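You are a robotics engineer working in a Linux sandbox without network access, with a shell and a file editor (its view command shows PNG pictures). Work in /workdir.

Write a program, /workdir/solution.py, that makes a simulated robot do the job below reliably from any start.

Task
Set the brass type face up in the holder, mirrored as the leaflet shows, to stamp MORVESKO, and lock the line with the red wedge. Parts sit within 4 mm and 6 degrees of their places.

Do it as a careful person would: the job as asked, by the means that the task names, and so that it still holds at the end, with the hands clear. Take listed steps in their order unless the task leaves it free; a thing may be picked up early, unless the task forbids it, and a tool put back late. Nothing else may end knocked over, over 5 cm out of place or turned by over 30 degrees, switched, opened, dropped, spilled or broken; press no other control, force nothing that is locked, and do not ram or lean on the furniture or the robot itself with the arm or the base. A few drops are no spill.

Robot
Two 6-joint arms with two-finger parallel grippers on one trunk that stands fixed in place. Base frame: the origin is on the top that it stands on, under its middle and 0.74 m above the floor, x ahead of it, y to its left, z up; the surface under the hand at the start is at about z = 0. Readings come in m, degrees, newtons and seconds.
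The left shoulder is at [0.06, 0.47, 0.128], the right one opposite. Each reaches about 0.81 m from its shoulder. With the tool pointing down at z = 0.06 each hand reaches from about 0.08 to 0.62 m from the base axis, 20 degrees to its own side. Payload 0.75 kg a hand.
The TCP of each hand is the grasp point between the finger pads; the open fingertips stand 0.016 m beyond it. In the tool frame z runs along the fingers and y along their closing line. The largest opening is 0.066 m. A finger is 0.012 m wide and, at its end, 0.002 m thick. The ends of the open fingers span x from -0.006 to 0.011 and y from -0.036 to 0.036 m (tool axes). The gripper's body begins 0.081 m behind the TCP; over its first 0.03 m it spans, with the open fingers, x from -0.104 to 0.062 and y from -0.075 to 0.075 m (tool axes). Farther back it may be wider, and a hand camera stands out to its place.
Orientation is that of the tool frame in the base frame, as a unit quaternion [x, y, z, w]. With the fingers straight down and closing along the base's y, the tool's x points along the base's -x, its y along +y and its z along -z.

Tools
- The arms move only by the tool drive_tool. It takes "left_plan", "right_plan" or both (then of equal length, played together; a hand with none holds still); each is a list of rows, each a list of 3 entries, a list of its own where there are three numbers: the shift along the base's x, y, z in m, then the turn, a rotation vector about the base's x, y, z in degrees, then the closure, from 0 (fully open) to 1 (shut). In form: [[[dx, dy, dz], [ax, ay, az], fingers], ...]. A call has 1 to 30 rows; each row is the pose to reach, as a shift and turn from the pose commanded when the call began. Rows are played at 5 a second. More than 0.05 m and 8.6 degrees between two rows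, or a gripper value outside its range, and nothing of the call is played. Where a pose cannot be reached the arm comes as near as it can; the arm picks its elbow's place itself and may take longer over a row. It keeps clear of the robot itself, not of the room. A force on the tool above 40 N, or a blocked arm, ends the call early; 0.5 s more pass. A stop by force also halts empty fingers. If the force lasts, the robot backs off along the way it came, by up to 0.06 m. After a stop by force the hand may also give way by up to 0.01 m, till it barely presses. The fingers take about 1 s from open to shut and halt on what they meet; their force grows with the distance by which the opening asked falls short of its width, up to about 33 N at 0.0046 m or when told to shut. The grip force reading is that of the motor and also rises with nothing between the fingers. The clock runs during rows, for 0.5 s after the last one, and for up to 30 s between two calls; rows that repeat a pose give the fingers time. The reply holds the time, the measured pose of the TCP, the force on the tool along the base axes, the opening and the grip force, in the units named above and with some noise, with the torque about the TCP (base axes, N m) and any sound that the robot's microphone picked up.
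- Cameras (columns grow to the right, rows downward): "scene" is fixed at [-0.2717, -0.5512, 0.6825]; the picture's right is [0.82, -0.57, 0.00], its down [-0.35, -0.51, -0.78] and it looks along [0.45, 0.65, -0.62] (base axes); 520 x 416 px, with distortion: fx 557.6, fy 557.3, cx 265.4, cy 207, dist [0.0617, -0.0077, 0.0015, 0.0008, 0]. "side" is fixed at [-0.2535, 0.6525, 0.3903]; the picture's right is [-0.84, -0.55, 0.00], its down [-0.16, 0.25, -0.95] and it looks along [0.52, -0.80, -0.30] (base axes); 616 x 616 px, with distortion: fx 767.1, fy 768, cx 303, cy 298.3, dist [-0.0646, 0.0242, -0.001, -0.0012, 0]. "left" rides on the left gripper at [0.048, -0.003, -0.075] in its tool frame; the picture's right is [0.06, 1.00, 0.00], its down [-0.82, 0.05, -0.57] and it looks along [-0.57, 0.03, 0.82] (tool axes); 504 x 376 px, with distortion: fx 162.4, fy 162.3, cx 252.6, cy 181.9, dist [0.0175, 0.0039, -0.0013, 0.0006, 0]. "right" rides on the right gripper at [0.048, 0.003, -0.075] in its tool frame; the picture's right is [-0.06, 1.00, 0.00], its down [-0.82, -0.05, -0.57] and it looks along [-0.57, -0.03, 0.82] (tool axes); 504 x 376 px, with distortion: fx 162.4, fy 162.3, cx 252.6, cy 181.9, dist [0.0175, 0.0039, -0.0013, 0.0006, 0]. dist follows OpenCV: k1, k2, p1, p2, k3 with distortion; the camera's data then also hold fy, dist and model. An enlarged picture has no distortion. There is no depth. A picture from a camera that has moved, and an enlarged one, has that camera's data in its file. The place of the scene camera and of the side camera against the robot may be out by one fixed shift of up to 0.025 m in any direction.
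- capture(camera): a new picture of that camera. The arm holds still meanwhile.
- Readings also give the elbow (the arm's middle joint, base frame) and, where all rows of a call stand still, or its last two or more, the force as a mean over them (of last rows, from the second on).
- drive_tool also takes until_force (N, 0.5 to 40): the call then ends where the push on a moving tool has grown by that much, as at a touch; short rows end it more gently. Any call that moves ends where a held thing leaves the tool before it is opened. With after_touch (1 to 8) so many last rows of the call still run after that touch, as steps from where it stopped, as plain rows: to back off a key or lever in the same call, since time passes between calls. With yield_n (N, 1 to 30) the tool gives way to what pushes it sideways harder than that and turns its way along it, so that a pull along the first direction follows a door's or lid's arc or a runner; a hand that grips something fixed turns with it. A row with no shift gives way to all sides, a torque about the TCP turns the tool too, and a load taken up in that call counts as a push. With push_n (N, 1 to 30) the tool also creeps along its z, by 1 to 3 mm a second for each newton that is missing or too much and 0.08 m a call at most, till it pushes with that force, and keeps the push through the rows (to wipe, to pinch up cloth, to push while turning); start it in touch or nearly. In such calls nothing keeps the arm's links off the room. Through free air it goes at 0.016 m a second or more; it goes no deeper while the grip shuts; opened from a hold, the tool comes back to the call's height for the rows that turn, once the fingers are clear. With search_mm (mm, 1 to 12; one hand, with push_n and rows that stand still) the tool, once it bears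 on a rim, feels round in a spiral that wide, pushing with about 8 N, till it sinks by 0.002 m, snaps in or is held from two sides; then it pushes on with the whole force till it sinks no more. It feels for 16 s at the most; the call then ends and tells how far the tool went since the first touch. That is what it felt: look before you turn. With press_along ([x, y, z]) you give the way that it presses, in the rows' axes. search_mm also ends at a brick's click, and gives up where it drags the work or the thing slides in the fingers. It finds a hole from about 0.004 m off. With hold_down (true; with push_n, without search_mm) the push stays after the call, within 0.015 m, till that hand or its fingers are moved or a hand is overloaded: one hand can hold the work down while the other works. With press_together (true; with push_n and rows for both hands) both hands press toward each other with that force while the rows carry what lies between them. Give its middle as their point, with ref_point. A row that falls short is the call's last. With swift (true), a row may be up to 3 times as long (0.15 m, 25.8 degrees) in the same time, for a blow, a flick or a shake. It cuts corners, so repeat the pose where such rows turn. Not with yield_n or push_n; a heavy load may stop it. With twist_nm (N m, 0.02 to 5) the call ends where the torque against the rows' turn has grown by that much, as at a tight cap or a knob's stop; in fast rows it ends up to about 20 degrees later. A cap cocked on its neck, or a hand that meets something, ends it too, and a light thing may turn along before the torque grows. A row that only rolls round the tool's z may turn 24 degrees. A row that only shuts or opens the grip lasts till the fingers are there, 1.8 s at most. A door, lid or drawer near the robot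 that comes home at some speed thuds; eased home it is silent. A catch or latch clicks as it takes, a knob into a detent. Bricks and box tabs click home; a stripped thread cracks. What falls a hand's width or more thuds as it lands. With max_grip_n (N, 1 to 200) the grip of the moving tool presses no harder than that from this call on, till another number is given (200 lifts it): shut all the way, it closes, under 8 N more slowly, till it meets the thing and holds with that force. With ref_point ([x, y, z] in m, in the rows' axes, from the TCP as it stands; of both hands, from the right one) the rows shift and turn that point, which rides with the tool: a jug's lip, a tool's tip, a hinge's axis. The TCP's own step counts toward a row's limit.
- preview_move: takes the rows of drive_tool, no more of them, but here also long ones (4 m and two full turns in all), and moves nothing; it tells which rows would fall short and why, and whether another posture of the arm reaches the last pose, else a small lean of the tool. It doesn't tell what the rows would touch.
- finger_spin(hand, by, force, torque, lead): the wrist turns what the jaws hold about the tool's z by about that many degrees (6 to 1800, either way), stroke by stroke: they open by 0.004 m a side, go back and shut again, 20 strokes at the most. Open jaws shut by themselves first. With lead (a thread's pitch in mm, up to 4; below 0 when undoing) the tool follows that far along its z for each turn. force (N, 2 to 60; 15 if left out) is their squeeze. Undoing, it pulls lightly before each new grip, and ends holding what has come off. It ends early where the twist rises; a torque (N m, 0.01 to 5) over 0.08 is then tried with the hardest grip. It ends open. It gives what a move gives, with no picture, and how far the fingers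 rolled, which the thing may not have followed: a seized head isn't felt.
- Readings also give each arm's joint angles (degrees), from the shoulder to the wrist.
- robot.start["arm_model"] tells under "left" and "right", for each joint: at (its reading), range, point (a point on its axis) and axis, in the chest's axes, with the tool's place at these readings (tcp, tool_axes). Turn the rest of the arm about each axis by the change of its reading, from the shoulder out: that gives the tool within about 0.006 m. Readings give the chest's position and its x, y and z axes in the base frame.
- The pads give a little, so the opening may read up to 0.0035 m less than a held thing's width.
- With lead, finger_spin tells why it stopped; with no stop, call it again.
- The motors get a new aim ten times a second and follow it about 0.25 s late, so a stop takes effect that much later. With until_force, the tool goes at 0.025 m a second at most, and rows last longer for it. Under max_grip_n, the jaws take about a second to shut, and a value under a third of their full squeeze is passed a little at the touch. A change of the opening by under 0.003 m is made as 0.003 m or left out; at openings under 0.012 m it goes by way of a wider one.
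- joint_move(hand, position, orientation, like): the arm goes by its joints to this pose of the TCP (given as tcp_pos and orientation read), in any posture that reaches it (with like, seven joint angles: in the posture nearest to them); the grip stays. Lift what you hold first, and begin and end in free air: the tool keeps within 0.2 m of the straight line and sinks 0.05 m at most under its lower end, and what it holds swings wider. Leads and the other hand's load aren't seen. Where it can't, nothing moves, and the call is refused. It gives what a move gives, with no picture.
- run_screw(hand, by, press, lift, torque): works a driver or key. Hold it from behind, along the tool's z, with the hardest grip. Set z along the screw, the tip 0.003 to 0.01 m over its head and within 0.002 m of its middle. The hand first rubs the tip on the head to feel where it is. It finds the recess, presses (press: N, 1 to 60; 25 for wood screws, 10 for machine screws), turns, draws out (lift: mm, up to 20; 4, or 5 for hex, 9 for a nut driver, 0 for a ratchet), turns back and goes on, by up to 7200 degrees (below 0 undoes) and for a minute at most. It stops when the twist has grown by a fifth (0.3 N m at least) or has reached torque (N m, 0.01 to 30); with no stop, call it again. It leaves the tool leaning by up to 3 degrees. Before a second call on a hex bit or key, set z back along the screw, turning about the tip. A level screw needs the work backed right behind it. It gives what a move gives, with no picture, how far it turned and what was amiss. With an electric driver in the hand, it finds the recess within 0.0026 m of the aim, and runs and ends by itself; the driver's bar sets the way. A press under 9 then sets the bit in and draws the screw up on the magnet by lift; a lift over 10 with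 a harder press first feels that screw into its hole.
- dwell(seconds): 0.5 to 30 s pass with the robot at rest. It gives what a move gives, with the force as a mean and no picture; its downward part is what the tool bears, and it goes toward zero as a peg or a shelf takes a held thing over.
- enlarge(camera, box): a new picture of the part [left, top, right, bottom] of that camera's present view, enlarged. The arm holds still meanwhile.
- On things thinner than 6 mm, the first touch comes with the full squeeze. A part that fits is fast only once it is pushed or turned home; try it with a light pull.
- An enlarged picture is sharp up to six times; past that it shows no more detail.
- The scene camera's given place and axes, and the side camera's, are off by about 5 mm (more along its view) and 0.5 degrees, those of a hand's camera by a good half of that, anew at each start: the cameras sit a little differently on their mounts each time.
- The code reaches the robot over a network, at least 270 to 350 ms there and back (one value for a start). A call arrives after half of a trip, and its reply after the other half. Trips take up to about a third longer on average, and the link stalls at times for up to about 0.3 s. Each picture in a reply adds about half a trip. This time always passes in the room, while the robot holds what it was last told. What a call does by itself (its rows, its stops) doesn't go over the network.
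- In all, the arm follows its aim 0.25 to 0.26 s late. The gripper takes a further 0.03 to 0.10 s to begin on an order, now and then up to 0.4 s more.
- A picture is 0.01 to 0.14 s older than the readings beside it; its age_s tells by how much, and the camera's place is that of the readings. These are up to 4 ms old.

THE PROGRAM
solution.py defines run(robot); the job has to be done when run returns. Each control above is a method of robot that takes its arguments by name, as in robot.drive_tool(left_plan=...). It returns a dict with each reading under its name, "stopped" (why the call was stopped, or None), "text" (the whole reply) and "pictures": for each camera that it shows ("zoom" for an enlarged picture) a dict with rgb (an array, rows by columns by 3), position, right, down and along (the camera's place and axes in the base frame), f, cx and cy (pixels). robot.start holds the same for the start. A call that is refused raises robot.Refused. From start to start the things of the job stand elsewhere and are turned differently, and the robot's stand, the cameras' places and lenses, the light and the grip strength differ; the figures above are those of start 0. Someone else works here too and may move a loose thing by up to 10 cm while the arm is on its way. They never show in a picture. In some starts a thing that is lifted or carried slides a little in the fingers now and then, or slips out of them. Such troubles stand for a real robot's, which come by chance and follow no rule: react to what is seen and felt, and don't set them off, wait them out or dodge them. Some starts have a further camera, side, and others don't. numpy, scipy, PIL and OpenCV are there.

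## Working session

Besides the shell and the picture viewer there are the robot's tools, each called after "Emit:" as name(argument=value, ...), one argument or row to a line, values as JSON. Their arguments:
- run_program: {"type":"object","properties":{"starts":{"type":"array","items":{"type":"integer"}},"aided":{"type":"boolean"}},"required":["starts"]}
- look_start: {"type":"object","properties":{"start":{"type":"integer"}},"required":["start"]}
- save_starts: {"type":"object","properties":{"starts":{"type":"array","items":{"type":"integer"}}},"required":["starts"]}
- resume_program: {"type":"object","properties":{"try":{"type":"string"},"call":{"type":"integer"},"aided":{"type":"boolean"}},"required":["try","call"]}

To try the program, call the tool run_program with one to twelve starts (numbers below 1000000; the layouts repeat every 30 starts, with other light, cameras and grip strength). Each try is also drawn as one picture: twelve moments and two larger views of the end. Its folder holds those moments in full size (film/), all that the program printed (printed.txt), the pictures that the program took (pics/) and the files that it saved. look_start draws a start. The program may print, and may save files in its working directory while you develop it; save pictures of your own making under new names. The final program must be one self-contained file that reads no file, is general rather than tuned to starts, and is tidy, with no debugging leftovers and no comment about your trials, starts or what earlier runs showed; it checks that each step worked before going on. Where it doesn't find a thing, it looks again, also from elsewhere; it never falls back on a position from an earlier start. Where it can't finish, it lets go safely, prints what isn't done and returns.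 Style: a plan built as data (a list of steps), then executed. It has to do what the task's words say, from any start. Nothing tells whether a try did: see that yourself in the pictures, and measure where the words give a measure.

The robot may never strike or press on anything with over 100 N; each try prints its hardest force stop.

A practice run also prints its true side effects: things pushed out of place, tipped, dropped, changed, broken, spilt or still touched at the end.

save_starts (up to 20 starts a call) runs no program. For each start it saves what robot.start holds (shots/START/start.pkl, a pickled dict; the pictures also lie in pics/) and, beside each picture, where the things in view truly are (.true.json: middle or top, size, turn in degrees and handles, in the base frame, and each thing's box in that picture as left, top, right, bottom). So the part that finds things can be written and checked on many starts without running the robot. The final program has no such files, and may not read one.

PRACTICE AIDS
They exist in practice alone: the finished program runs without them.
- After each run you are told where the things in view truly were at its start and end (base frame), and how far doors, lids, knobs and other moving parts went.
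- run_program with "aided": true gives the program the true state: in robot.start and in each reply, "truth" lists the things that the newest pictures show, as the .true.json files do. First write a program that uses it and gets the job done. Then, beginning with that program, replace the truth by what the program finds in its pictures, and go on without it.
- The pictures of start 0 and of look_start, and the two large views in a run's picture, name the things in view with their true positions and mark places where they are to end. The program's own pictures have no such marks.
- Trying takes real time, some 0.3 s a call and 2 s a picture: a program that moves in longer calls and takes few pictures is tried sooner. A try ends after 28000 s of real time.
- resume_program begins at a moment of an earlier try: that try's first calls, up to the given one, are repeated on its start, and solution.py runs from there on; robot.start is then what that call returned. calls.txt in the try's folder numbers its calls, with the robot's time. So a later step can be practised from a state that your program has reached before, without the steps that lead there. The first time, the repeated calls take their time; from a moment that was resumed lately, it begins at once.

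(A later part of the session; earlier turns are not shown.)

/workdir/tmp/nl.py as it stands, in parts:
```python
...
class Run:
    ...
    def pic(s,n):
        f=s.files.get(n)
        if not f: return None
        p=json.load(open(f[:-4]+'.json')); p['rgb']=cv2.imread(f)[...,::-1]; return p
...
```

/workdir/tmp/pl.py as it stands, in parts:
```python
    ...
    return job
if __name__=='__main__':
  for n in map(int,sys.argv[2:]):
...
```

Emit:
run_program(
  starts=[1,7,19,6,9,11,13,15,20,21,22,23],
  aided=true,
)

```text
start 1: the program ran to its end; ended at 899 s after 573 calls; force stops 0; side effects: none; picture: runs/014_start1/film.png
truly, at the start (base frame, m): brass type middle [0.082, 0.105, 0.009], turned 103.0 degrees; brass type middle [0.242, 0.275, 0.024], turned -74.0 degrees; brass type middle [0.266, -0.235, 0.024], turned -26.0 degrees; brass type middle [0.131, -0.324, 0.024], turned -106.0 degrees; brass type middle [0.303, 0.099, 0.024], turned 133.0 degrees; brass type middle [0.234, -0.34, 0.024], turned -19.0 degrees; brass type middle [0.324, 0.037, 0.024], turned 35.0 degrees; brass type middle [0.271, -0.145, 0.024], turned -73.0 degrees; locking wedge middle [0.144, -0.216, 0.022], turned -39.0 degrees; foil type leaflet middle [0.473, -0.055, 0.133], turned -88.0 degrees; spare type middle [0.238, 0.216, 0.024], turned -90.0 degrees; spare type middle [0.168, -0.168, 0.024], turned -90.0 degrees; spare type middle [0.168, 0.164, 0.024], turned -90.0 degrees; foil type board middle [0.226, -0.028, 0.01], turned -90.0 degrees; foil type holder middle [0.224, -0.028, 0.024], turned -90.0 degrees
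truly, at the end (base frame, m): brass type middle [0.171, -0.093, 0.036], turned -90.0 degrees; brass type middle [0.171, 0.016, 0.036], turned -90.0 degrees; brass type middle [0.171, -0.059, 0.036], turned -90.0 degrees; brass type middle [0.171, -0.044, 0.036], turned -90.0 degrees; brass type middle [0.171, -0.029, 0.036], turned -90.0 degrees; brass type middle [0.171, -0.015, 0.036], turned -90.0 degrees; brass type middle [0.171, -0.001, 0.036], turned -90.0 degrees; brass type middle [0.171, -0.075, 0.036], turned -90.0 degrees; locking wedge middle [0.171, 0.035, 0.034], turned -90.0 degrees; spare type middle [0.238, 0.216, 0.024], turned -90.0 degrees; spare type middle [0.168, 0.164, 0.024], turned -90.0 degrees; spare type middle [0.168, -0.168, 0.024], turned -90.0 degrees; waxed thread cone middle [0.566, -0.608, 0.064], turned 40.0 degrees
troubles 1 time 899 origin [239.3 361. ] calls 573 real 964 cpu 26

start 7: the program ran to its end; ended at 1248 s after 814 calls; force stops 0; side effects: none; picture: runs/014_start7/film.png
truly, at the start (base frame, m): brass type middle [0.176, 0.169, 0.01], turned 173.0 degrees; brass type middle [0.371, 0.26, 0.024], turned 38.0 degrees; brass type middle [0.421, -0.201, 0.024], turned -94.0 degrees; brass type middle [0.374, -0.279, 0.024], turned -180.0 degrees; brass type middle [0.373, 0.136, 0.024], turned 51.0 degrees; brass type middle [0.25, -0.367, 0.024], turned -85.0 degrees; brass type middle [0.429, 0.106, 0.024], turned 36.0 degrees; brass type middle [0.317, -0.2, 0.024], turned -70.0 degrees; locking wedge middle [0.192, -0.189, 0.009], turned 90.0 degrees; spare type middle [0.268, -0.168, 0.024], turned -90.0 degrees; spare type middle [0.268, 0.164, 0.024], turned -90.0 degrees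; spare type middle [0.338, 0.216, 0.024], turned -90.0 degrees; foil type holder middle [0.324, -0.028, 0.024], turned -90.0 degrees; foil type board middle [0.326, -0.028, 0.01], turned -90.0 degrees; foil type leaflet middle [0.6, -0.032, 0.133], turned -92.0 degrees
truly, at the end (base frame, m): brass type middle [0.271, -0.093, 0.036], turned -90.0 degrees; brass type middle [0.272, 0.016, 0.036], turned -90.0 degrees; brass type middle [0.271, -0.059, 0.036], turned -90.0 degrees; brass type middle [0.271, -0.044, 0.036], turned -90.0 degrees; brass type middle [0.271, -0.029, 0.036], turned -90.0 degrees; brass type middle [0.271, -0.015, 0.036], turned -90.0 degrees; brass type middle [0.272, 0.0, 0.036], turned -90.0 degrees; brass type middle [0.271, -0.075, 0.036], turned -90.0 degrees; locking wedge middle [0.272, 0.035, 0.034], turned 90.0 degrees; spare type middle [0.338, 0.216, 0.024], turned -90.0 degrees; spare type middle [0.268, 0.164, 0.024], turned -90.0 degrees; spare type middle [0.268, -0.168, 0.024], turned -90.0 degrees; beeswax tin middle [0.656, 0.532, 0.025], turned -75.0 degrees; waxed thread cone middle [0.666, -0.608, 0.064], turned 40.0 degrees
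troubles 4 time 1248 origin [240.6 368.9] calls 814 real 1449 cpu 39

start 19: the program ran to its end; ended at 1182 s after 776 calls; force stops 0; side effects: none; picture: runs/014_start19/film.png
truly, at the start (base frame, m): brass type middle [0.336, 0.215, 0.024], turned 15.0 degrees; brass type middle [0.218, 0.273, 0.024], turned -94.0 degrees; brass type middle [0.384, -0.153, 0.024], turned 90.0 degrees; brass type middle [0.16, -0.207, 0.024], turned 92.0 degrees; brass type middle [0.377, 0.124, 0.024], turned -24.0 degrees; brass type middle [0.215, -0.39, 0.009], turned 173.0 degrees; brass type middle [0.383, 0.012, 0.024], turned 107.0 degrees; brass type middle [0.28, 0.087, 0.024], turned -125.0 degrees; locking wedge middle [0.351, -0.254, 0.022], turned 25.0 degrees; spare type middle [0.288, 0.216, 0.024], turned -90.0 degrees; spare type middle [0.218, 0.164, 0.024], turned -90.0 degrees; spare type middle [0.218, -0.168, 0.024], turned -90.0 degrees; foil type holder middle [0.274, -0.028, 0.024], turned -90.0 degrees; foil type board middle [0.276, -0.028, 0.01], turned -90.0 degrees; foil type leaflet middle [0.545, -0.032, 0.133], turned -85.0 degrees
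truly, at the end (base frame, m): brass type middle [0.222, -0.094, 0.036], turned -90.0 degrees; brass type middle [0.222, 0.016, 0.036], turned -90.0 degrees; brass type middle [0.222, -0.059, 0.036], turned -90.0 degrees; brass type middle [0.222, -0.044, 0.036], turned -90.0 degrees; brass type middle [0.221, -0.029, 0.036], turned -90.0 degrees; brass type middle [0.221, -0.015, 0.036], turned -90.0 degrees; brass type middle [0.222, -0.001, 0.036], turned -90.0 degrees; brass type middle [0.222, -0.075, 0.036], turned -90.0 degrees; locking wedge middle [0.222, 0.036, 0.034], turned -90.0 degrees; spare type middle [0.288, 0.216, 0.024], turned -90.0 degrees; spare type middle [0.218, -0.168, 0.024], turned -90.0 degrees; spare type middle [0.218, 0.164, 0.024], turned -90.0 degrees; beeswax tin middle [0.606, 0.532, 0.025], turned -75.0 degrees; waxed thread cone middle [0.616, -0.608, 0.064], turned 40.0 degrees
troubles 3 time 1182 origin [247.3 362.5] calls 776 real 1364 cpu 35

start 6: the program ran to its end; ended at 647 s after 418 calls; force stops 0; side effects: none; picture: runs/014_start6/film.png
truly, at the start (base frame, m): brass type middle [0.239, 0.292, 0.024], turned 7.0 degrees; brass type middle [0.199, 0.267, 0.024], turned -19.0 degrees; brass type middle [0.352, -0.178, 0.024], turned 142.0 degrees; brass type middle [0.263, -0.354, 0.024], turned -91.0 degrees; brass type middle [0.387, -0.005, 0.024], turned -87.0 degrees; brass type middle [0.185, -0.206, 0.024], turned 39.0 degrees; brass type middle [0.361, 0.108, 0.024], turned -165.0 degrees; brass type middle [0.386, -0.086, 0.024], turned 50.0 degrees; locking wedge middle [0.232, -0.203, 0.022], turned 127.0 degrees; spare type middle [0.288, 0.216, 0.024], turned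 -90.0 degrees; spare type middle [0.218, 0.164, 0.024], turned -90.0 degrees; foil type holder middle [0.274, -0.028, 0.024], turned -90.0 degrees; foil type board middle [0.276, -0.028, 0.01], turned -90.0 degrees; spare type middle [0.218, -0.168, 0.024], turned -90.0 degrees; foil type leaflet middle [0.52, -0.109, 0.133], turned -92.0 degrees
truly, at the end (base frame, m): brass type middle [0.221, -0.093, 0.036], turned -90.0 degrees; brass type middle [0.222, 0.016, 0.036], turned -90.0 degrees; brass type middle [0.221, -0.059, 0.036], turned -90.0 degrees; brass type middle [0.221, -0.044, 0.036], turned -90.0 degrees; brass type middle [0.221, -0.029, 0.036], turned -90.0 degrees; brass type middle [0.221, -0.015, 0.036], turned -90.0 degrees; brass type middle [0.222, 0.0, 0.036], turned -90.0 degrees; brass type middle [0.221, -0.075, 0.036], turned -90.0 degrees; locking wedge middle [0.221, 0.035, 0.034], turned -90.0 degrees; spare type middle [0.288, 0.216, 0.024], turned -90.0 degrees; spare type middle [0.218, 0.164, 0.024], turned -90.0 degrees; spare type middle [0.218, -0.168, 0.024], turned -90.0 degrees; waxed thread cone middle [0.616, -0.608, 0.064], turned 40.0 degrees; foil type leaflet middle [0.52, -0.109, 0.133], turned -92.0 degrees
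troubles 0 time 647 origin [244.1 367.2] calls 418 real 736 cpu 18

start 9: the program ran to its end; ended at 731 s after 485 calls; force stops 0; side effects: none; picture: runs/014_start9/film.png
truly, at the start (base frame, m): brass type middle [0.246, 0.245, 0.024], turned 36.0 degrees; brass type middle [0.233, -0.209, 0.024], turned 88.0 degrees; brass type middle [0.437, -0.219, 0.024], turned 47.0 degrees; brass type middle [0.212, -0.331, 0.024], turned 117.0 degrees; brass type middle [0.418, -0.062, 0.024], turned -12.0 degrees; brass type middle [0.374, -0.365, 0.024], turned 146.0 degrees; brass type middle [0.412, 0.082, 0.024], turned 119.0 degrees; brass type middle [0.317, -0.241, 0.024], turned -95.0 degrees; locking wedge middle [0.416, -0.383, 0.022], turned 151.0 degrees; spare type middle [0.338, 0.166, 0.024], turned -90.0 degrees; spare type middle [0.268, -0.218, 0.024], turned -90.0 degrees; spare type middle [0.268, 0.114, 0.024], turned -90.0 degrees; foil type holder middle [0.324, -0.078, 0.024], turned -90.0 degrees; foil type board middle [0.326, -0.078, 0.01], turned -90.0 degrees; foil type leaflet middle [0.603, -0.139, 0.133], turned -86.0 degrees
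truly, at the end (base frame, m): brass type middle [0.271, -0.143, 0.036], turned -90.0 degrees; brass type middle [0.271, -0.034, 0.036], turned -90.0 degrees; brass type middle [0.271, -0.109, 0.036], turned -90.0 degrees; brass type middle [0.271, -0.093, 0.036], turned -90.0 degrees; brass type middle [0.271, -0.079, 0.036], turned -90.0 degrees; brass type middle [0.271, -0.065, 0.036], turned -90.0 degrees; brass type middle [0.271, -0.05, 0.036], turned -90.0 degrees; brass type middle [0.271, -0.125, 0.036], turned -90.0 degrees; locking wedge middle [0.271, -0.013, 0.034], turned -90.0 degrees; spare type middle [0.268, -0.218, 0.024], turned -90.0 degrees; spare type middle [0.338, 0.166, 0.024], turned -90.0 degrees; spare type middle [0.268, 0.114, 0.024], turned -90.0 degrees; foil type holder middle [0.324, -0.078, 0.024], turned -90.0 degrees; beeswax tin middle [0.656, 0.482, 0.025], turned -75.0 degrees; foil type board middle [0.326, -0.078, 0.01], turned -90.0 degrees
troubles 0 time 731 origin [290.4 358.6] calls 485 real 804 cpu 19

start 11: the program ran to its end; ended at 777 s after 500 calls; force stops 0; side effects: none; picture: runs/014_start11/film.png
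truly, at the start (base frame, m): brass type middle [0.333, 0.243, 0.024], turned 135.0 degrees; brass type middle [0.16, 0.077, 0.024], turned -114.0 degrees; brass type middle [0.374, -0.189, 0.024], turned -96.0 degrees; brass type middle [0.243, -0.277, 0.024], turned 100.0 degrees; brass type middle [0.32, 0.121, 0.024], turned -155.0 degrees; brass type middle [0.16, -0.291, 0.024], turned 0.0 degrees; brass type middle [0.337, 0.168, 0.024], turned 92.0 degrees; brass type middle [0.348, -0.231, 0.024], turned 135.0 degrees; locking wedge middle [0.256, -0.358, 0.022], turned 166.0 degrees; spare type middle [0.218, -0.168, 0.024], turned -90.0 degrees; spare type middle [0.288, 0.216, 0.024], turned -90.0 degrees; spare type middle [0.218, 0.164, 0.024], turned -90.0 degrees; foil type holder middle [0.274, -0.028, 0.024], turned -90.0 degrees; foil type board middle [0.276, -0.028, 0.01], turned -90.0 degrees; foil type leaflet middle [0.541, -0.047, 0.133], turned -84.0 degrees
truly, at the end (base frame, m): brass type middle [0.222, -0.093, 0.036], turned -90.0 degrees; brass type middle [0.221, 0.016, 0.036], turned -90.0 degrees; brass type middle [0.221, -0.059, 0.036], turned -90.0 degrees; brass type middle [0.221, -0.044, 0.036], turned -90.0 degrees; brass type middle [0.222, -0.029, 0.036], turned -90.0 degrees; brass type middle [0.221, -0.015, 0.036], turned -90.0 degrees; brass type middle [0.222, 0.0, 0.036], turned -90.0 degrees; brass type middle [0.221, -0.075, 0.036], turned -90.0 degrees; locking wedge middle [0.222, 0.036, 0.034], turned 90.0 degrees; spare type middle [0.288, 0.216, 0.024], turned -90.0 degrees; spare type middle [0.218, -0.168, 0.024], turned -90.0 degrees; spare type middle [0.218, 0.164, 0.024], turned -90.0 degrees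; beeswax tin middle [0.606, 0.532, 0.025], turned -75.0 degrees; waxed thread cone middle [0.616, -0.608, 0.064], turned 40.0 degrees
troubles 2 time 777 origin [294.5 357.5] calls 500 real 846 cpu 23

start 13: the program ran to its end; ended at 749 s after 482 calls; force stops 0; side effects: none; picture: runs/014_start13/film.png
truly, at the start (base frame, m): brass type middle [0.33, 0.23, 0.024], turned 117.0 degrees; brass type middle [0.164, 0.169, 0.024], turned -14.0 degrees; brass type middle [0.262, -0.244, 0.024], turned 148.0 degrees; brass type middle [0.213, -0.347, 0.024], turned 170.0 degrees; brass type middle [0.375, 0.042, 0.024], turned 97.0 degrees; brass type middle [0.327, -0.291, 0.024], turned -153.0 degrees; brass type middle [0.384, 0.189, 0.024], turned -176.0 degrees; brass type middle [0.327, -0.196, 0.024], turned 94.0 degrees; locking wedge middle [0.288, -0.33, 0.022], turned 5.0 degrees; spare type middle [0.218, -0.168, 0.024], turned -90.0 degrees; spare type middle [0.288, 0.216, 0.024], turned -90.0 degrees; spare type middle [0.218, 0.164, 0.024], turned -90.0 degrees; foil type holder middle [0.274, -0.028, 0.024], turned -90.0 degrees; foil type board middle [0.276, -0.028, 0.01], turned -90.0 degrees; foil type leaflet middle [0.549, -0.039, 0.133], turned -92.0 degrees
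truly, at the end (base frame, m): brass type middle [0.222, -0.093, 0.036], turned -90.0 degrees; brass type middle [0.222, 0.016, 0.036], turned -90.0 degrees; brass type middle [0.222, -0.059, 0.036], turned -90.0 degrees; brass type middle [0.221, -0.044, 0.036], turned -90.0 degrees; brass type middle [0.222, -0.029, 0.036], turned -90.0 degrees; brass type middle [0.222, -0.015, 0.036], turned -90.0 degrees; brass type middle [0.222, 0.0, 0.036], turned -90.0 degrees; brass type middle [0.222, -0.075, 0.036], turned -90.0 degrees; locking wedge middle [0.222, 0.036, 0.034], turned -90.0 degrees; spare type middle [0.288, 0.216, 0.024], turned -90.0 degrees; spare type middle [0.218, -0.168, 0.024], turned -90.0 degrees; spare type middle [0.218, 0.164, 0.024], turned -90.0 degrees; beeswax tin middle [0.606, 0.532, 0.025], turned -75.0 degrees; waxed thread cone middle [0.616, -0.608, 0.064], turned 40.0 degrees
troubles 1 time 748 origin [249.6 366. ] calls 482 real 830 cpu 21

start 15: the program ran to its end; ended at 748 s after 504 calls; force stops 0; side effects: none; picture: runs/014_start15/film.png
truly, at the start (base frame, m): brass type middle [0.379, 0.262, 0.024], turned 134.0 degrees; brass type middle [0.211, 0.185, 0.024], turned 149.0 degrees; brass type middle [0.438, -0.03, 0.024], turned -119.0 degrees; brass type middle [0.365, -0.347, 0.024], turned 50.0 degrees; brass type middle [0.355, 0.129, 0.024], turned 57.0 degrees; brass type middle [0.365, -0.287, 0.024], turned -80.0 degrees; brass type middle [0.399, 0.172, 0.024], turned -118.0 degrees; brass type middle [0.415, -0.151, 0.024], turned -29.0 degrees; locking wedge middle [0.302, -0.313, 0.022], turned -28.0 degrees; spare type middle [0.268, -0.168, 0.024], turned -90.0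 degrees; spare type middle [0.268, 0.164, 0.024], turned -90.0 degrees; spare type middle [0.338, 0.216, 0.024], turned -90.0 degrees; foil type holder middle [0.324, -0.028, 0.024], turned -90.0 degrees; foil type board middle [0.326, -0.028, 0.01], turned -90.0 degrees; foil type leaflet middle [0.574, -0.116, 0.133], turned -91.0 degrees
truly, at the end (base frame, m): brass type middle [0.271, -0.093, 0.036], turned -90.0 degrees; brass type middle [0.271, 0.016, 0.036], turned -90.0 degrees; brass type middle [0.271, -0.059, 0.036], turned -90.0 degrees; brass type middle [0.271, -0.044, 0.036], turned -90.0 degrees; brass type middle [0.271, -0.029, 0.036], turned -90.0 degrees; brass type middle [0.271, -0.015, 0.036], turned -90.0 degrees; brass type middle [0.271, 0.0, 0.036], turned -90.0 degrees; brass type middle [0.271, -0.075, 0.036], turned -90.0 degrees; locking wedge middle [0.272, 0.036, 0.034], turned 90.0 degrees; spare type middle [0.338, 0.216, 0.024], turned -90.0 degrees; spare type middle [0.268, 0.164, 0.024], turned -90.0 degrees; spare type middle [0.268, -0.168, 0.024], turned -90.0 degrees; beeswax tin middle [0.656, 0.532, 0.025], turned -75.0 degrees; waxed thread cone middle [0.666, -0.608, 0.064], turned 40.0 degrees
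troubles 0 time 748 origin [243.8 363.3] calls 504 real 813 cpu 20

start 20: the program ran to its end; ended at 737 s after 449 calls; force stops 0; side effects: none; picture: runs/014_start20/film.png
truly, at the start (base frame, m): brass type middle [0.347, 0.215, 0.024], turned 170.0 degrees; brass type middle [0.189, 0.087, 0.024], turned 96.0 degrees; brass type middle [0.327, -0.158, 0.024], turned -157.0 degrees; brass type middle [0.191, -0.227, 0.024], turned 81.0 degrees; brass type middle [0.283, 0.125, 0.024], turned 171.0 degrees; brass type middle [0.306, -0.349, 0.024], turned -106.0 degrees; brass type middle [0.333, 0.141, 0.024], turned 86.0 degrees; brass type middle [0.364, -0.156, 0.024], turned 110.0 degrees; locking wedge middle [0.298, -0.291, 0.022], turned -56.0 degrees; spare type middle [0.288, 0.216, 0.024], turned -90.0 degrees; spare type middle [0.218, 0.164, 0.024], turned -90.0 degrees; foil type holder middle [0.274, -0.028, 0.024], turned -90.0 degrees; spare type middle [0.218, -0.168, 0.024], turned -90.0 degrees; foil type leaflet middle [0.533, 0.086, 0.133], turned -92.0 degrees; foil type board middle [0.276, -0.028, 0.01], turned -90.0 degrees
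truly, at the end (base frame, m): brass type middle [0.221, -0.093, 0.036], turned -90.0 degrees; brass type middle [0.221, 0.016, 0.036], turned -90.0 degrees; brass type middle [0.221, -0.059, 0.036], turned -90.0 degrees; brass type middle [0.221, -0.043, 0.036], turned -90.0 degrees; brass type middle [0.222, -0.029, 0.036], turned -90.0 degrees; brass type middle [0.221, -0.015, 0.036], turned -90.0 degrees; brass type middle [0.221, 0.0, 0.036], turned -90.0 degrees; brass type middle [0.221, -0.075, 0.036], turned -90.0 degrees; locking wedge middle [0.222, 0.036, 0.034], turned 90.0 degrees; spare type middle [0.288, 0.216, 0.024], turned -90.0 degrees; spare type middle [0.218, -0.168, 0.024], turned -90.0 degrees; spare type middle [0.218, 0.164, 0.024], turned -90.0 degrees; waxed thread cone middle [0.616, -0.608, 0.064], turned 40.0 degrees
troubles 0 time 737 origin [245.  356.8] calls 449 real 794 cpu 18

start 21: the program ran to its end; ended at 498 s after 334 calls; force stops 0; side effects: none; picture: runs/014_start21/film.png
truly, at the start (base frame, m): brass type middle [0.233, 0.262, 0.024], turned -7.0 degrees; brass type middle [0.198, 0.206, 0.024], turned 166.0 degrees; brass type middle [0.276, -0.206, 0.024], turned -166.0 degrees; brass type middle [0.172, -0.326, 0.024], turned 162.0 degrees; brass type middle [0.326, 0.136, 0.024], turned -19.0 degrees; brass type middle [0.343, -0.254, 0.024], turned 168.0 degrees; brass type middle [0.276, -0.165, 0.024], turned -159.0 degrees; brass type middle [0.381, -0.048, 0.024], turned 6.0 degrees; locking wedge middle [0.189, -0.28, 0.022], turned 8.0 degrees; foil type holder middle [0.274, -0.028, 0.024], turned -90.0 degrees; foil type board middle [0.276, -0.028, 0.01], turned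 -90.0 degrees; spare type middle [0.218, -0.168, 0.024], turned -90.0 degrees; foil type leaflet middle [0.563, 0.006, 0.133], turned -91.0 degrees; spare type middle [0.218, 0.164, 0.024], turned -90.0 degrees; spare type middle [0.288, 0.216, 0.024], turned -90.0 degrees
truly, at the end (base frame, m): brass type middle [0.222, -0.094, 0.036], turned -90.0 degrees; brass type middle [0.198, 0.206, 0.024], turned 166.0 degrees; brass type middle [0.237, -0.175, 0.02], turned -27.0 degrees; brass type middle [0.172, -0.326, 0.024], turned 162.0 degrees; brass type middle [0.326, 0.136, 0.024], turned -19.0 degrees; brass type middle [0.343, -0.254, 0.024], turned 168.0 degrees; brass type middle [0.276, -0.165, 0.024], turned -159.0 degrees; brass type middle [0.221, -0.075, 0.036], turned -90.0 degrees; locking wedge middle [0.189, -0.28, 0.022], turned 8.0 degrees; spare type middle [0.288, 0.216, 0.024], turned -90.0 degrees; spare type middle [0.218, 0.164, 0.024], turned -90.0 degrees; spare type middle [0.218, -0.168, 0.024], turned -91.0 degrees; beeswax tin middle [0.606, 0.532, 0.025], turned -75.0 degrees; waxed thread cone middle [0.616, -0.608, 0.064], turned 40.0 degrees
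Stopped because there is no way to take hold of the R. Not done: set the R; set the V; set the E; set the S; set the K; set the O; put in the wedge; push the wedge home; inspect the line; take the hands clear
troubles 10 time 498 origin [235.1 364.8] calls 334 real 568 cpu 41

start 22: the program ran to its end; ended at 1136 s after 681 calls; force stops 0; side effects: none; picture: runs/014_start22/film.png
truly, at the start (base frame, m): brass type middle [0.287, 0.072, 0.024], turned -145.0 degrees; brass type middle [0.34, 0.235, 0.024], turned 86.0 degrees; brass type middle [0.422, -0.286, 0.024], turned -74.0 degrees; brass type middle [0.279, -0.288, 0.024], turned -70.0 degrees; brass type middle [0.4, 0.09, 0.024], turned -179.0 degrees; brass type middle [0.223, -0.198, 0.024], turned 61.0 degrees; brass type middle [0.423, -0.083, 0.024], turned 161.0 degrees; brass type middle [0.366, -0.198, 0.024], turned 31.0 degrees; locking wedge middle [0.437, -0.331, 0.022], turned -40.0 degrees; spare type middle [0.268, 0.114, 0.024], turned -90.0 degrees; spare type middle [0.338, 0.166, 0.024], turned -90.0 degrees; foil type holder middle [0.324, -0.078, 0.024], turned -90.0 degrees; foil type board middle [0.326, -0.078, 0.01], turned -90.0 degrees; foil type leaflet middle [0.569, -0.039, 0.133], turned -90.0 degrees; spare type middle [0.268, -0.218, 0.024], turned -90.0 degrees
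truly, at the end (base frame, m): brass type middle [0.271, -0.143, 0.036], turned -90.0 degrees; brass type middle [0.34, 0.235, 0.024], turned 86.0 degrees; brass type middle [0.271, -0.109, 0.036], turned -90.0 degrees; brass type middle [0.271, -0.093, 0.036], turned -90.0 degrees; brass type middle [0.272, -0.079, 0.036], turned -90.0 degrees; brass type middle [0.272, -0.061, 0.039], turned -90.0 degrees; brass type middle [0.423, -0.083, 0.024], turned 161.0 degrees; brass type middle [0.271, -0.125, 0.036], turned -90.0 degrees; locking wedge middle [0.437, -0.331, 0.022], turned -40.0 degrees; spare type middle [0.268, -0.218, 0.024], turned -90.0 degrees; spare type middle [0.338, 0.166, 0.024], turned -90.0 degrees; spare type middle [0.268, 0.114, 0.024], turned -90.0 degrees; foil type holder middle [0.324, -0.078, 0.024], turned -90.0 degrees; foil type board middle [0.326, -0.078, 0.01], turned -90.0 degrees; beeswax tin middle [0.656, 0.482, 0.025], turned -75.0 degrees
Stopped because there is no way to take hold of the unread type. Not done: set the S; set the K; set the O; put in the wedge; push the wedge home; inspect the line; take the hands clear
troubles 11 time 1136 origin [301.1 358.3] calls 681 real 1259 cpu 68

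start 23: the program ran to its end; ended at 736 s after 472 calls; force stops 0; side effects: none; picture: runs/014_start23/film.png
truly, at the start (base frame, m): brass type middle [0.249, 0.241, 0.024], turned 159.0 degrees; brass type middle [0.231, 0.035, 0.024], turned 29.0 degrees; brass type middle [0.425, -0.202, 0.024], turned 70.0 degrees; brass type middle [0.225, -0.365, 0.024], turned -90.0 degrees; brass type middle [0.405, 0.116, 0.024], turned 88.0 degrees; brass type middle [0.255, -0.386, 0.024], turned -170.0 degrees; brass type middle [0.43, -0.158, 0.024], turned -84.0 degrees; brass type middle [0.399, -0.271, 0.024], turned 129.0 degrees; locking wedge middle [0.392, -0.314, 0.022], turned 155.0 degrees; spare type middle [0.338, 0.166, 0.024], turned -90.0 degrees; spare type middle [0.268, 0.114, 0.024], turned -90.0 degrees; spare type middle [0.268, -0.218, 0.024], turned -90.0 degrees; foil type holder middle [0.324, -0.078, 0.024], turned -90.0 degrees; foil type board middle [0.326, -0.078, 0.01], turned -90.0 degrees; foil type leaflet middle [0.591, -0.011, 0.133], turned -98.0 degrees
truly, at the end (base frame, m): brass type middle [0.271, -0.143, 0.036], turned -90.0 degrees; brass type middle [0.272, -0.034, 0.036], turned -90.0 degrees; brass type middle [0.271, -0.109, 0.036], turned -90.0 degrees; brass type middle [0.271, -0.093, 0.036], turned -90.0 degrees; brass type middle [0.272, -0.079, 0.036], turned -90.0 degrees; brass type middle [0.271, -0.065, 0.036], turned -90.0 degrees; brass type middle [0.272, -0.05, 0.036], turned -90.0 degrees; brass type middle [0.271, -0.125, 0.036], turned -90.0 degrees; locking wedge middle [0.271, -0.014, 0.034], turned -90.0 degrees; spare type middle [0.268, -0.218, 0.024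], turned -90.0 degrees; spare type middle [0.338, 0.166, 0.024], turned -90.0 degrees; spare type middle [0.268, 0.114, 0.024], turned -90.0 degrees; foil type holder middle [0.324, -0.078, 0.024], turned -90.0 degrees; foil type board middle [0.326, -0.078, 0.01], turned -90.0 degrees; beeswax tin middle [0.656, 0.482, 0.025], turned -75.0 degrees
troubles 1 time 736 origin [249.5 362.4] calls 472 real 825 cpu 20
```

```bash
cd /workdir; grep -n "" runs/014_start21/trace.txt | sed -n '/set the O/,$p' | cut -c1-200 | head -50; echo; grep -n "" runs/014_start22/trace.txt | sed -n '/Done: set the E/,$p' | cut -c1-200 | head -70
```

```text
59: 196   292  Done: set the O
60: 196   292    pick R[ 264.8 -203.8   22.5] y-166 right g[0.  0.  3.5]
61: 203   310      relocate -> [-0.1  0.5  0. ]
62: 212   322      shut 16.8 32.8
63: 213   324    insert 2
64: 215   332        !! drive_tool stopped in row 26 (right hand): the held thing left the tool; the commanded pose is now the measured one []
65: 215   332        TROUBLE stopped in row 26 (right hand): the held thing left the tool; the commanded pose is now the measured one
66: 215   332  recover 
67: 225   342        replace R?[ 235.4 -141.1   22. ] y0 None
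68: 228   346        refind T [ 0.6  0.5 -1.4]
69: 231   352        refind T [-0.3 -0.4  0. ]
70: 235   358        refind T [0.  0.1 0.1]
71: 239   364        refind T [-0.1 -0.  -0.5]
72: 239   364        replace unread?[ 225.8 -171.7   22. ] y0 R[ 226.4 -171.    19.4] y26 z[-1.8 -9.8  0. ]
73: 239   364    TROUBLE there is no way to take hold of the R
74: 239   364  recover 
75: 243   370        refind T [0.2 0.1 0. ]
76: 247   375        refind T [-0.2  0.   0.3]
77: 250   380        look right True [-0.2 -1.2 -2.1]
78: 251   380        refind T [ 1.  -0.5  0.1]
79: 251   380        replace R?[ 227.8 -171.3   19.4] y0 R[ 226.5 -171.1   19.5] y-8 z[-1.7 -9.9  0. ]
80: 251   380    TROUBLE there is no way to take hold of the R
81: 251   380  recover 
82: 254   384        refind T [ 0.1  0.2 -0.1]
83: 256   388        look right True [-0.   0.9  2. ]
84: 257   388        refind T [-0.9  0.1 -0. ]
85: 261   393        refind T [-0.1  0.5  0.1]
86: 261   393        replace R?[ 226.6 -169.8   19.5] y0 R[ 226.6 -171.    19.5] y8 z[-1.7 -9.9  0. ]
87: 261   393    TROUBLE there is no way to take hold of the R
88: 261   393  recover 
89: 265   399        refind T [-0.  0.  0.]
90: 270   405        refind T [-0.3 -0.6 -0.1]
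91: 272   409        look right True [ 0.1 -1.4 -1.9]
92: 273   409        refind T [1.  0.1 0.2]
93: 273   409        replace R?[ 227.5 -171.    19.5] y0 R[ 226.5 -171.    19.4] y65 z[-1.8 -9.8  0. ]
94: 273   409    TROUBLE there is no way to take hold of the R
95: 273   409  recover 
96: 276   414        refind T [ 0.2  0.1 -0.1]
97: 278   417        look right True [-0.1  1.2  2.1]
98: 279   417        refind T [-0.7 -0.3 -0. ]
99: 283   423        refind T [-0.1  1.1  0.2]
100: 283   423        replace R?[ 226.9 -169.4   19.4] y0 R[ 226.8 -171.    19.5] y11 z[-1.7 -9.9  0. ]
101: 283   423    TROUBLE there is no way to take hold of the R
102: 283   423  recover 
103: 288   430        refind T [-0.2 -0.3 -0.2]
104: 293   436        refind T [ 0.  -0.6 -0.2]
105: 295   440        look right True [-0.1 -1.2 -1.8]
106: 296   440        refind T [0.8 0.1 0.1]
107: 296   440        replace R?[ 227.6 -171.    19.5] y0 R[ 226.4 -171.    19.5] y46 z[-1.6 -9.9  0. ]
108: 296   440    TROUBLE there is no way to take hold of the R

105: 311   468  Done: set the E
106: 311   468    find_label S[ 227.9 -200.8   22.5] y-119
107: 318   482      relocate -> [-0.2 -0.1  0. ]
108: 318   482      bears_label True
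109: 318   482    pick S[ 227.7 -200.9   22.5] y60 right g[0.  0.  3.5]
110: 323   489      relocate -> [0.7 0.2 0. ]
111: 326   494      shut 16.9 24.7
112: 327   496    insert 5
113: 328   498        !! drive_tool stopped in row 2 (right hand): the held thing left the tool; the commanded pose is now the measured one []
114: 328   498        TROUBLE stopped in row 2 (right hand): the held thing left the tool; the commanded pose is now the measured one
115: 328   498  recover 
116: 341   517        replace S?[ 227.3 -220.5   22. ] y0 S[ 226.  -221.9   19. ] y-37 z[-4.2 -9.1 -0. ]
117: 341   517    pick S[ 226.  -221.9   19. ] y-37 z[-4.2 -9.1 -0. ] right g[ 0.2  0.  -0. ]
118: 348   541      relocate -> [-0.1 -0.2  0. ]
119: 355   554      shut 16.9 24.7
120: 356   558    put_down [357.  -25.   22.5] y-90 l0
121: 365   580      settle [-0.8  1.4  0. ]
122: 366   581      moved [-0.7  0.   2.5] [1.  0.9 4.3]
123: 374   593        replace S?[357.1 -23.9  22.5] y0 S[356.4 -24.4  22.5] y89
124: 374   593    find_label S[356.4 -24.4  22.5] y89
125: 377   596      relocate -> [-0.6 -0.2  0. ]
126: 377   596      bears_label False
127: 377   596    pick S[355.8 -24.6  22.5] y-90 right g[0.  0.  3.5]
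128: 383   613      relocate -> [ 1.2 -0.3  0. ]
129: 391   625      shut 16.9 24.6
130: 392   626    insert 5
131: 397   631      fit_holder None
132: 397   631      TROUBLE the holder is not where it was
133: 397   631  recover 
134: 436   714      fit_holder [ 0.1  0.4 -0. ]
135: 436   714      fit_holder [-0. -0. -0.]
136: 436   714      fit_holder [-0.  -0.1 -0. ]
137: 436   714      fit_holder [-0.  -0.1 -0. ]
138: 436   714    put_down [357.  -25.   22.6] y163 l0
139: 443   734      settle [0.8 1.3 0.9]
140: 444   735      moved [-0.8 -1.  -0.4] [1.8 1.9 3.1]
141: 454   747        replace S?[356.2 -26.   22.6] y163 None
142: 471   769        replace unread?[278.3 -65.3  22. ] y0 unread[277.2 -61.   30.1] y-161 z[-2.7 -2.   9.4]
143: 478   779        replace unread?[278.5 -35.2  22. ] y0 None
144: 497   812    TROUBLE there is no way to take hold of the unread type
145: 497   812  recover 
146: 512   845        replace unread?[278.8 -65.4  30.1] y0 S[277.6 -64.3  38.1] y91 z[8.3 0.  5.5]
147: 512   845    TROUBLE there is no way to take hold of the S
148: 512   845  recover 
149: 525   867        replace S?[273.9 -57.5  38.1] y0 unread[276.3 -63.7  29.5] y19 z[-2.6  9.6  0.4]
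150: 546   904    TROUBLE there is no way to take hold of the unread type
151: 546   904  recover 
152: 561   930        replace unread?[278.6 -65.5  29.5] y0 S[277.3 -64.4  38. ] y-89 z[ 8.2 -0.2  5.7]
153: 561   930    TROUBLE there is no way to take hold of the S
154: 561   930  recover 
155: 574   951        replace S?[274.2 -57.2  38. ] y0 unread[275.7 -63.4  29.5] y14 z[-2.7  9.6  0.2]
156: 593   986    TROUBLE there is no way to take hold of the unread type
157: 593   986  recover 
158: 608  1011        replace unread?[278.7 -65.8  29.5] y0 S[277.1 -64.3  37.9] y91 z[ 8.2 -0.1  5.7]
159: 608  1011    TROUBLE there is no way to take hold of the S
160: 608  1011  recover 
161: 622  1033        replace S?[277.8 -61.7  37.9] y0 unread[276.8 -63.5  31.2] y92 z[-7.5  4.1  5.3]
162: 643  1068    TROUBLE there is no way to take hold of the unread type
163: 643  1068  recover 
164: 659  1093        replace unread?[273.5 -65.6  31.2] y0 unread[277.4 -66.2  37.5] y-89 z[ 8.2 -0.2  5.7]
165: 678  1126    TROUBLE there is no way to take hold of the unread type
166: 678  1126  recover 
```

```bash
cd /workdir; for s in 1 7 19 11 13 23; do echo == $s; grep -n -B2 "TROUBLE" runs/014_start$s/trace.txt | cut -c1-180; done
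```

```text
== 1
95- 349   542  Done: set the V
96- 349   542    pick E[297.3  98.3  22.5] y133 left g[0.  0.  4.2]
97: 358   559        TROUBLE the E is not where it was
== 7
31- 150   211    put_down [347.   35.   21.5] y-75 l89
32- 152   215        !! drive_tool stopped in row 7 (left hand): the held thing left the tool; the commanded pose is now the measured one []
33: 152   215        TROUBLE stopped in row 7 (left hand): the held thing left the tool; the commanded pose is now the measured one
--
43- 188   267    put_down [347.  -90.   22.5] y-90 l0
44- 189   270        !! drive_tool stopped in row 4 (left hand): the held thing left the tool; the commanded pose is now the measured one []
45: 189   270        TROUBLE stopped in row 4 (left hand): the held thing left the tool; the commanded pose is now the measured one
--
62- 255   377    insert 0
63- 257   382        !! drive_tool stopped in row 12 (right hand): the held thing left the tool; the commanded pose is now the measured one []
64: 257   382        TROUBLE stopped in row 12 (right hand): the held thing left the tool; the commanded pose is now the measured one
--
118- 416   616    insert 3
119- 417   617        !! drive_tool stopped in row 1 (right hand): the held thing left the tool; the commanded pose is now the measured one []
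120: 417   617        TROUBLE stopped in row 1 (right hand): the held thing left the tool; the commanded pose is now the measured one
== 19
147- 498   774    insert 7
148- 500   777        !! drive_tool stopped in row 4 (left hand): the held thing left the tool; the commanded pose is now the measured one []
149: 500   777        TROUBLE stopped in row 4 (left hand): the held thing left the tool; the commanded pose is now the measured one
--
156- 531   822    put_down [303.  -96.   23.6] y75 l8
157- 532   824        !! drive_tool stopped in row 2 (left hand): the held thing left the tool; the commanded pose is now the measured one []
158: 532   824        TROUBLE stopped in row 2 (left hand): the held thing left the tool; the commanded pose is now the measured one
--
183- 633   981    insert 7
184- 635   983        !! drive_tool stopped in row 1 (right hand): the held thing left the tool; the commanded pose is now the measured one []
185: 635   983        TROUBLE stopped in row 1 (right hand): the held thing left the tool; the commanded pose is now the measured one
== 11
55- 183   283  Done: set the O
56- 183   283    pick R[ 373.1 -192.4   22.5] y-95 right g[0.  0.  3.5]
57: 188   290        TROUBLE the R is not where it was
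--
63- 209   319      shut 16.9 23.5
64- 210   321      !! drive_tool stopped in row 5 (right hand): the held thing left the tool; the commanded pose is now the measured one []
65: 210   321      TROUBLE stopped in row 5 (right hand): the held thing left the tool; the commanded pose is now the measured one
== 13
51- 161   243      shut 16.9 27.9
52- 162   245      !! drive_tool stopped in row 4 (right hand): the held thing left the tool; the commanded pose is now the measured one []
53: 162   245      TROUBLE stopped in row 4 (right hand): the held thing left the tool; the commanded pose is now the measured one
== 23
52- 174   261      bears_label False
53- 174   261    pick O[ 402.1 -270.7   22.5] y129 right g[0.  0.  3.5]
54: 179   269        TROUBLE the O is not where it was
```

```bash
cd /workdir/tmp; cat > mont.py <<'EOF'
from nl import *
def mont(name,ns,out='m1.png',size=(400,300),cols=4):
    R=Run(name); ims=[]
    for n in ns:
        if n not in R.files: continue
        im=cv2.resize(np.clip(R.pic(n)['rgb'],0,255).astype(np.uint8)[...,::-1],size,interpolation=cv2.INTER_AREA).copy()
        cv2.putText(im,'%s %d'%(name[4:],n),(2,14),0,0.5,(255,255,255),1); ims.append(im)
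    ims+=[ims[0]*0]*(-len(ims)%cols)
    cv2.imwrite(out,np.vstack([np.hstack(ims[k:k+cols]) for k in range(0,len(ims),cols)]))
    return R
if __name__=='__main__':
    a=sys.argv
    ns=[]
    for x in a[3:]:
        if '-' in x: l,h=map(int,x.split('-')); ns+=list(range(l,h+1))
        else: ns.append(int(x))
    mont(a[1],ns,a[2])
EOF
python mont.py 014_start21 m1.png 228 231 235 239; python mont.py 014_start22 m2.png 383 396 397 446-471; python - <<'EOF'
from nl import *
R=Run('014_start22')
for n in range(383,402):
    c=R.calls[n]; r=c[4]
    print(n,c[2],r.get('right_gripper_width'),r.get('right_gripper_force'),r.get('stopped'),[ (t['centre'],t['yaw'],t.get('tilt')) for t in r.get('truth',[]) if abs(t['size'][0]-0.014)<0.0004 and 'brass' in t['name']], r.get('text','')[:0])
EOF
```

```text
383 enlarge None None None [([0.351, -0.021, 0.024], -90.0, 0)] 
384 drive_tool 0.027 0.1 None [([0.351, -0.021, 0.024], -90.0, 0)] 
385 drive_tool 0.027 0.1 None [([0.351, -0.021, 0.024], -90.0, 0)] 
386 drive_tool 0.027 0.1 None [([0.351, -0.021, 0.024], -90.0, 0)] 
387 drive_tool 0.027 0.1 None [([0.351, -0.021, 0.024], -90.0, 0)] 
388 drive_tool 0.027 0.0 None [([0.351, -0.021, 0.024], -90.0, 0)] 
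389 drive_tool 0.027 0.1 None [([0.351, -0.021, 0.024], -90.0, 0)] 
390 drive_tool 0.027 0.1 None [([0.351, -0.021, 0.024], -90.0, 0)] 
391 drive_tool 0.0169 24.6 None [([0.351, -0.022, 0.024], -90.0, 0)] 
392 drive_tool 0.0169 25.1 None [([0.353, -0.018, 0.058], -90.0, 0)] 
393 drive_tool 0.0169 24.5 None [([0.353, -0.018, 0.082], -90.0, 0)] 
394 drive_tool 0.0169 25.1 None [([0.27, -0.058, 0.085], -90.0, 0)] 
395 drive_tool 0.0169 24.9 None [([0.269, -0.059, 0.068], -90.0, 0)] 
396 capture None None None [([0.269, -0.06, 0.068], -90.0, 0)] 
397 enlarge None None None [([0.269, -0.06, 0.068], -90.0, 0)] 
398 drive_tool 0.0169 24.9 None [([0.27, -0.058, 0.085], -90.0, 0)] 
399 drive_tool 0.0169 24.6 None [([0.269, -0.059, 0.079], -90.0, 0)] 
400 drive_tool 0.066 0.2 None [([0.272, -0.061, 0.039], -90.0, 52)] 
401 drive_tool 0.066 0.0 None [([0.272, -0.061, 0.039], -90.0, 52)] 
```

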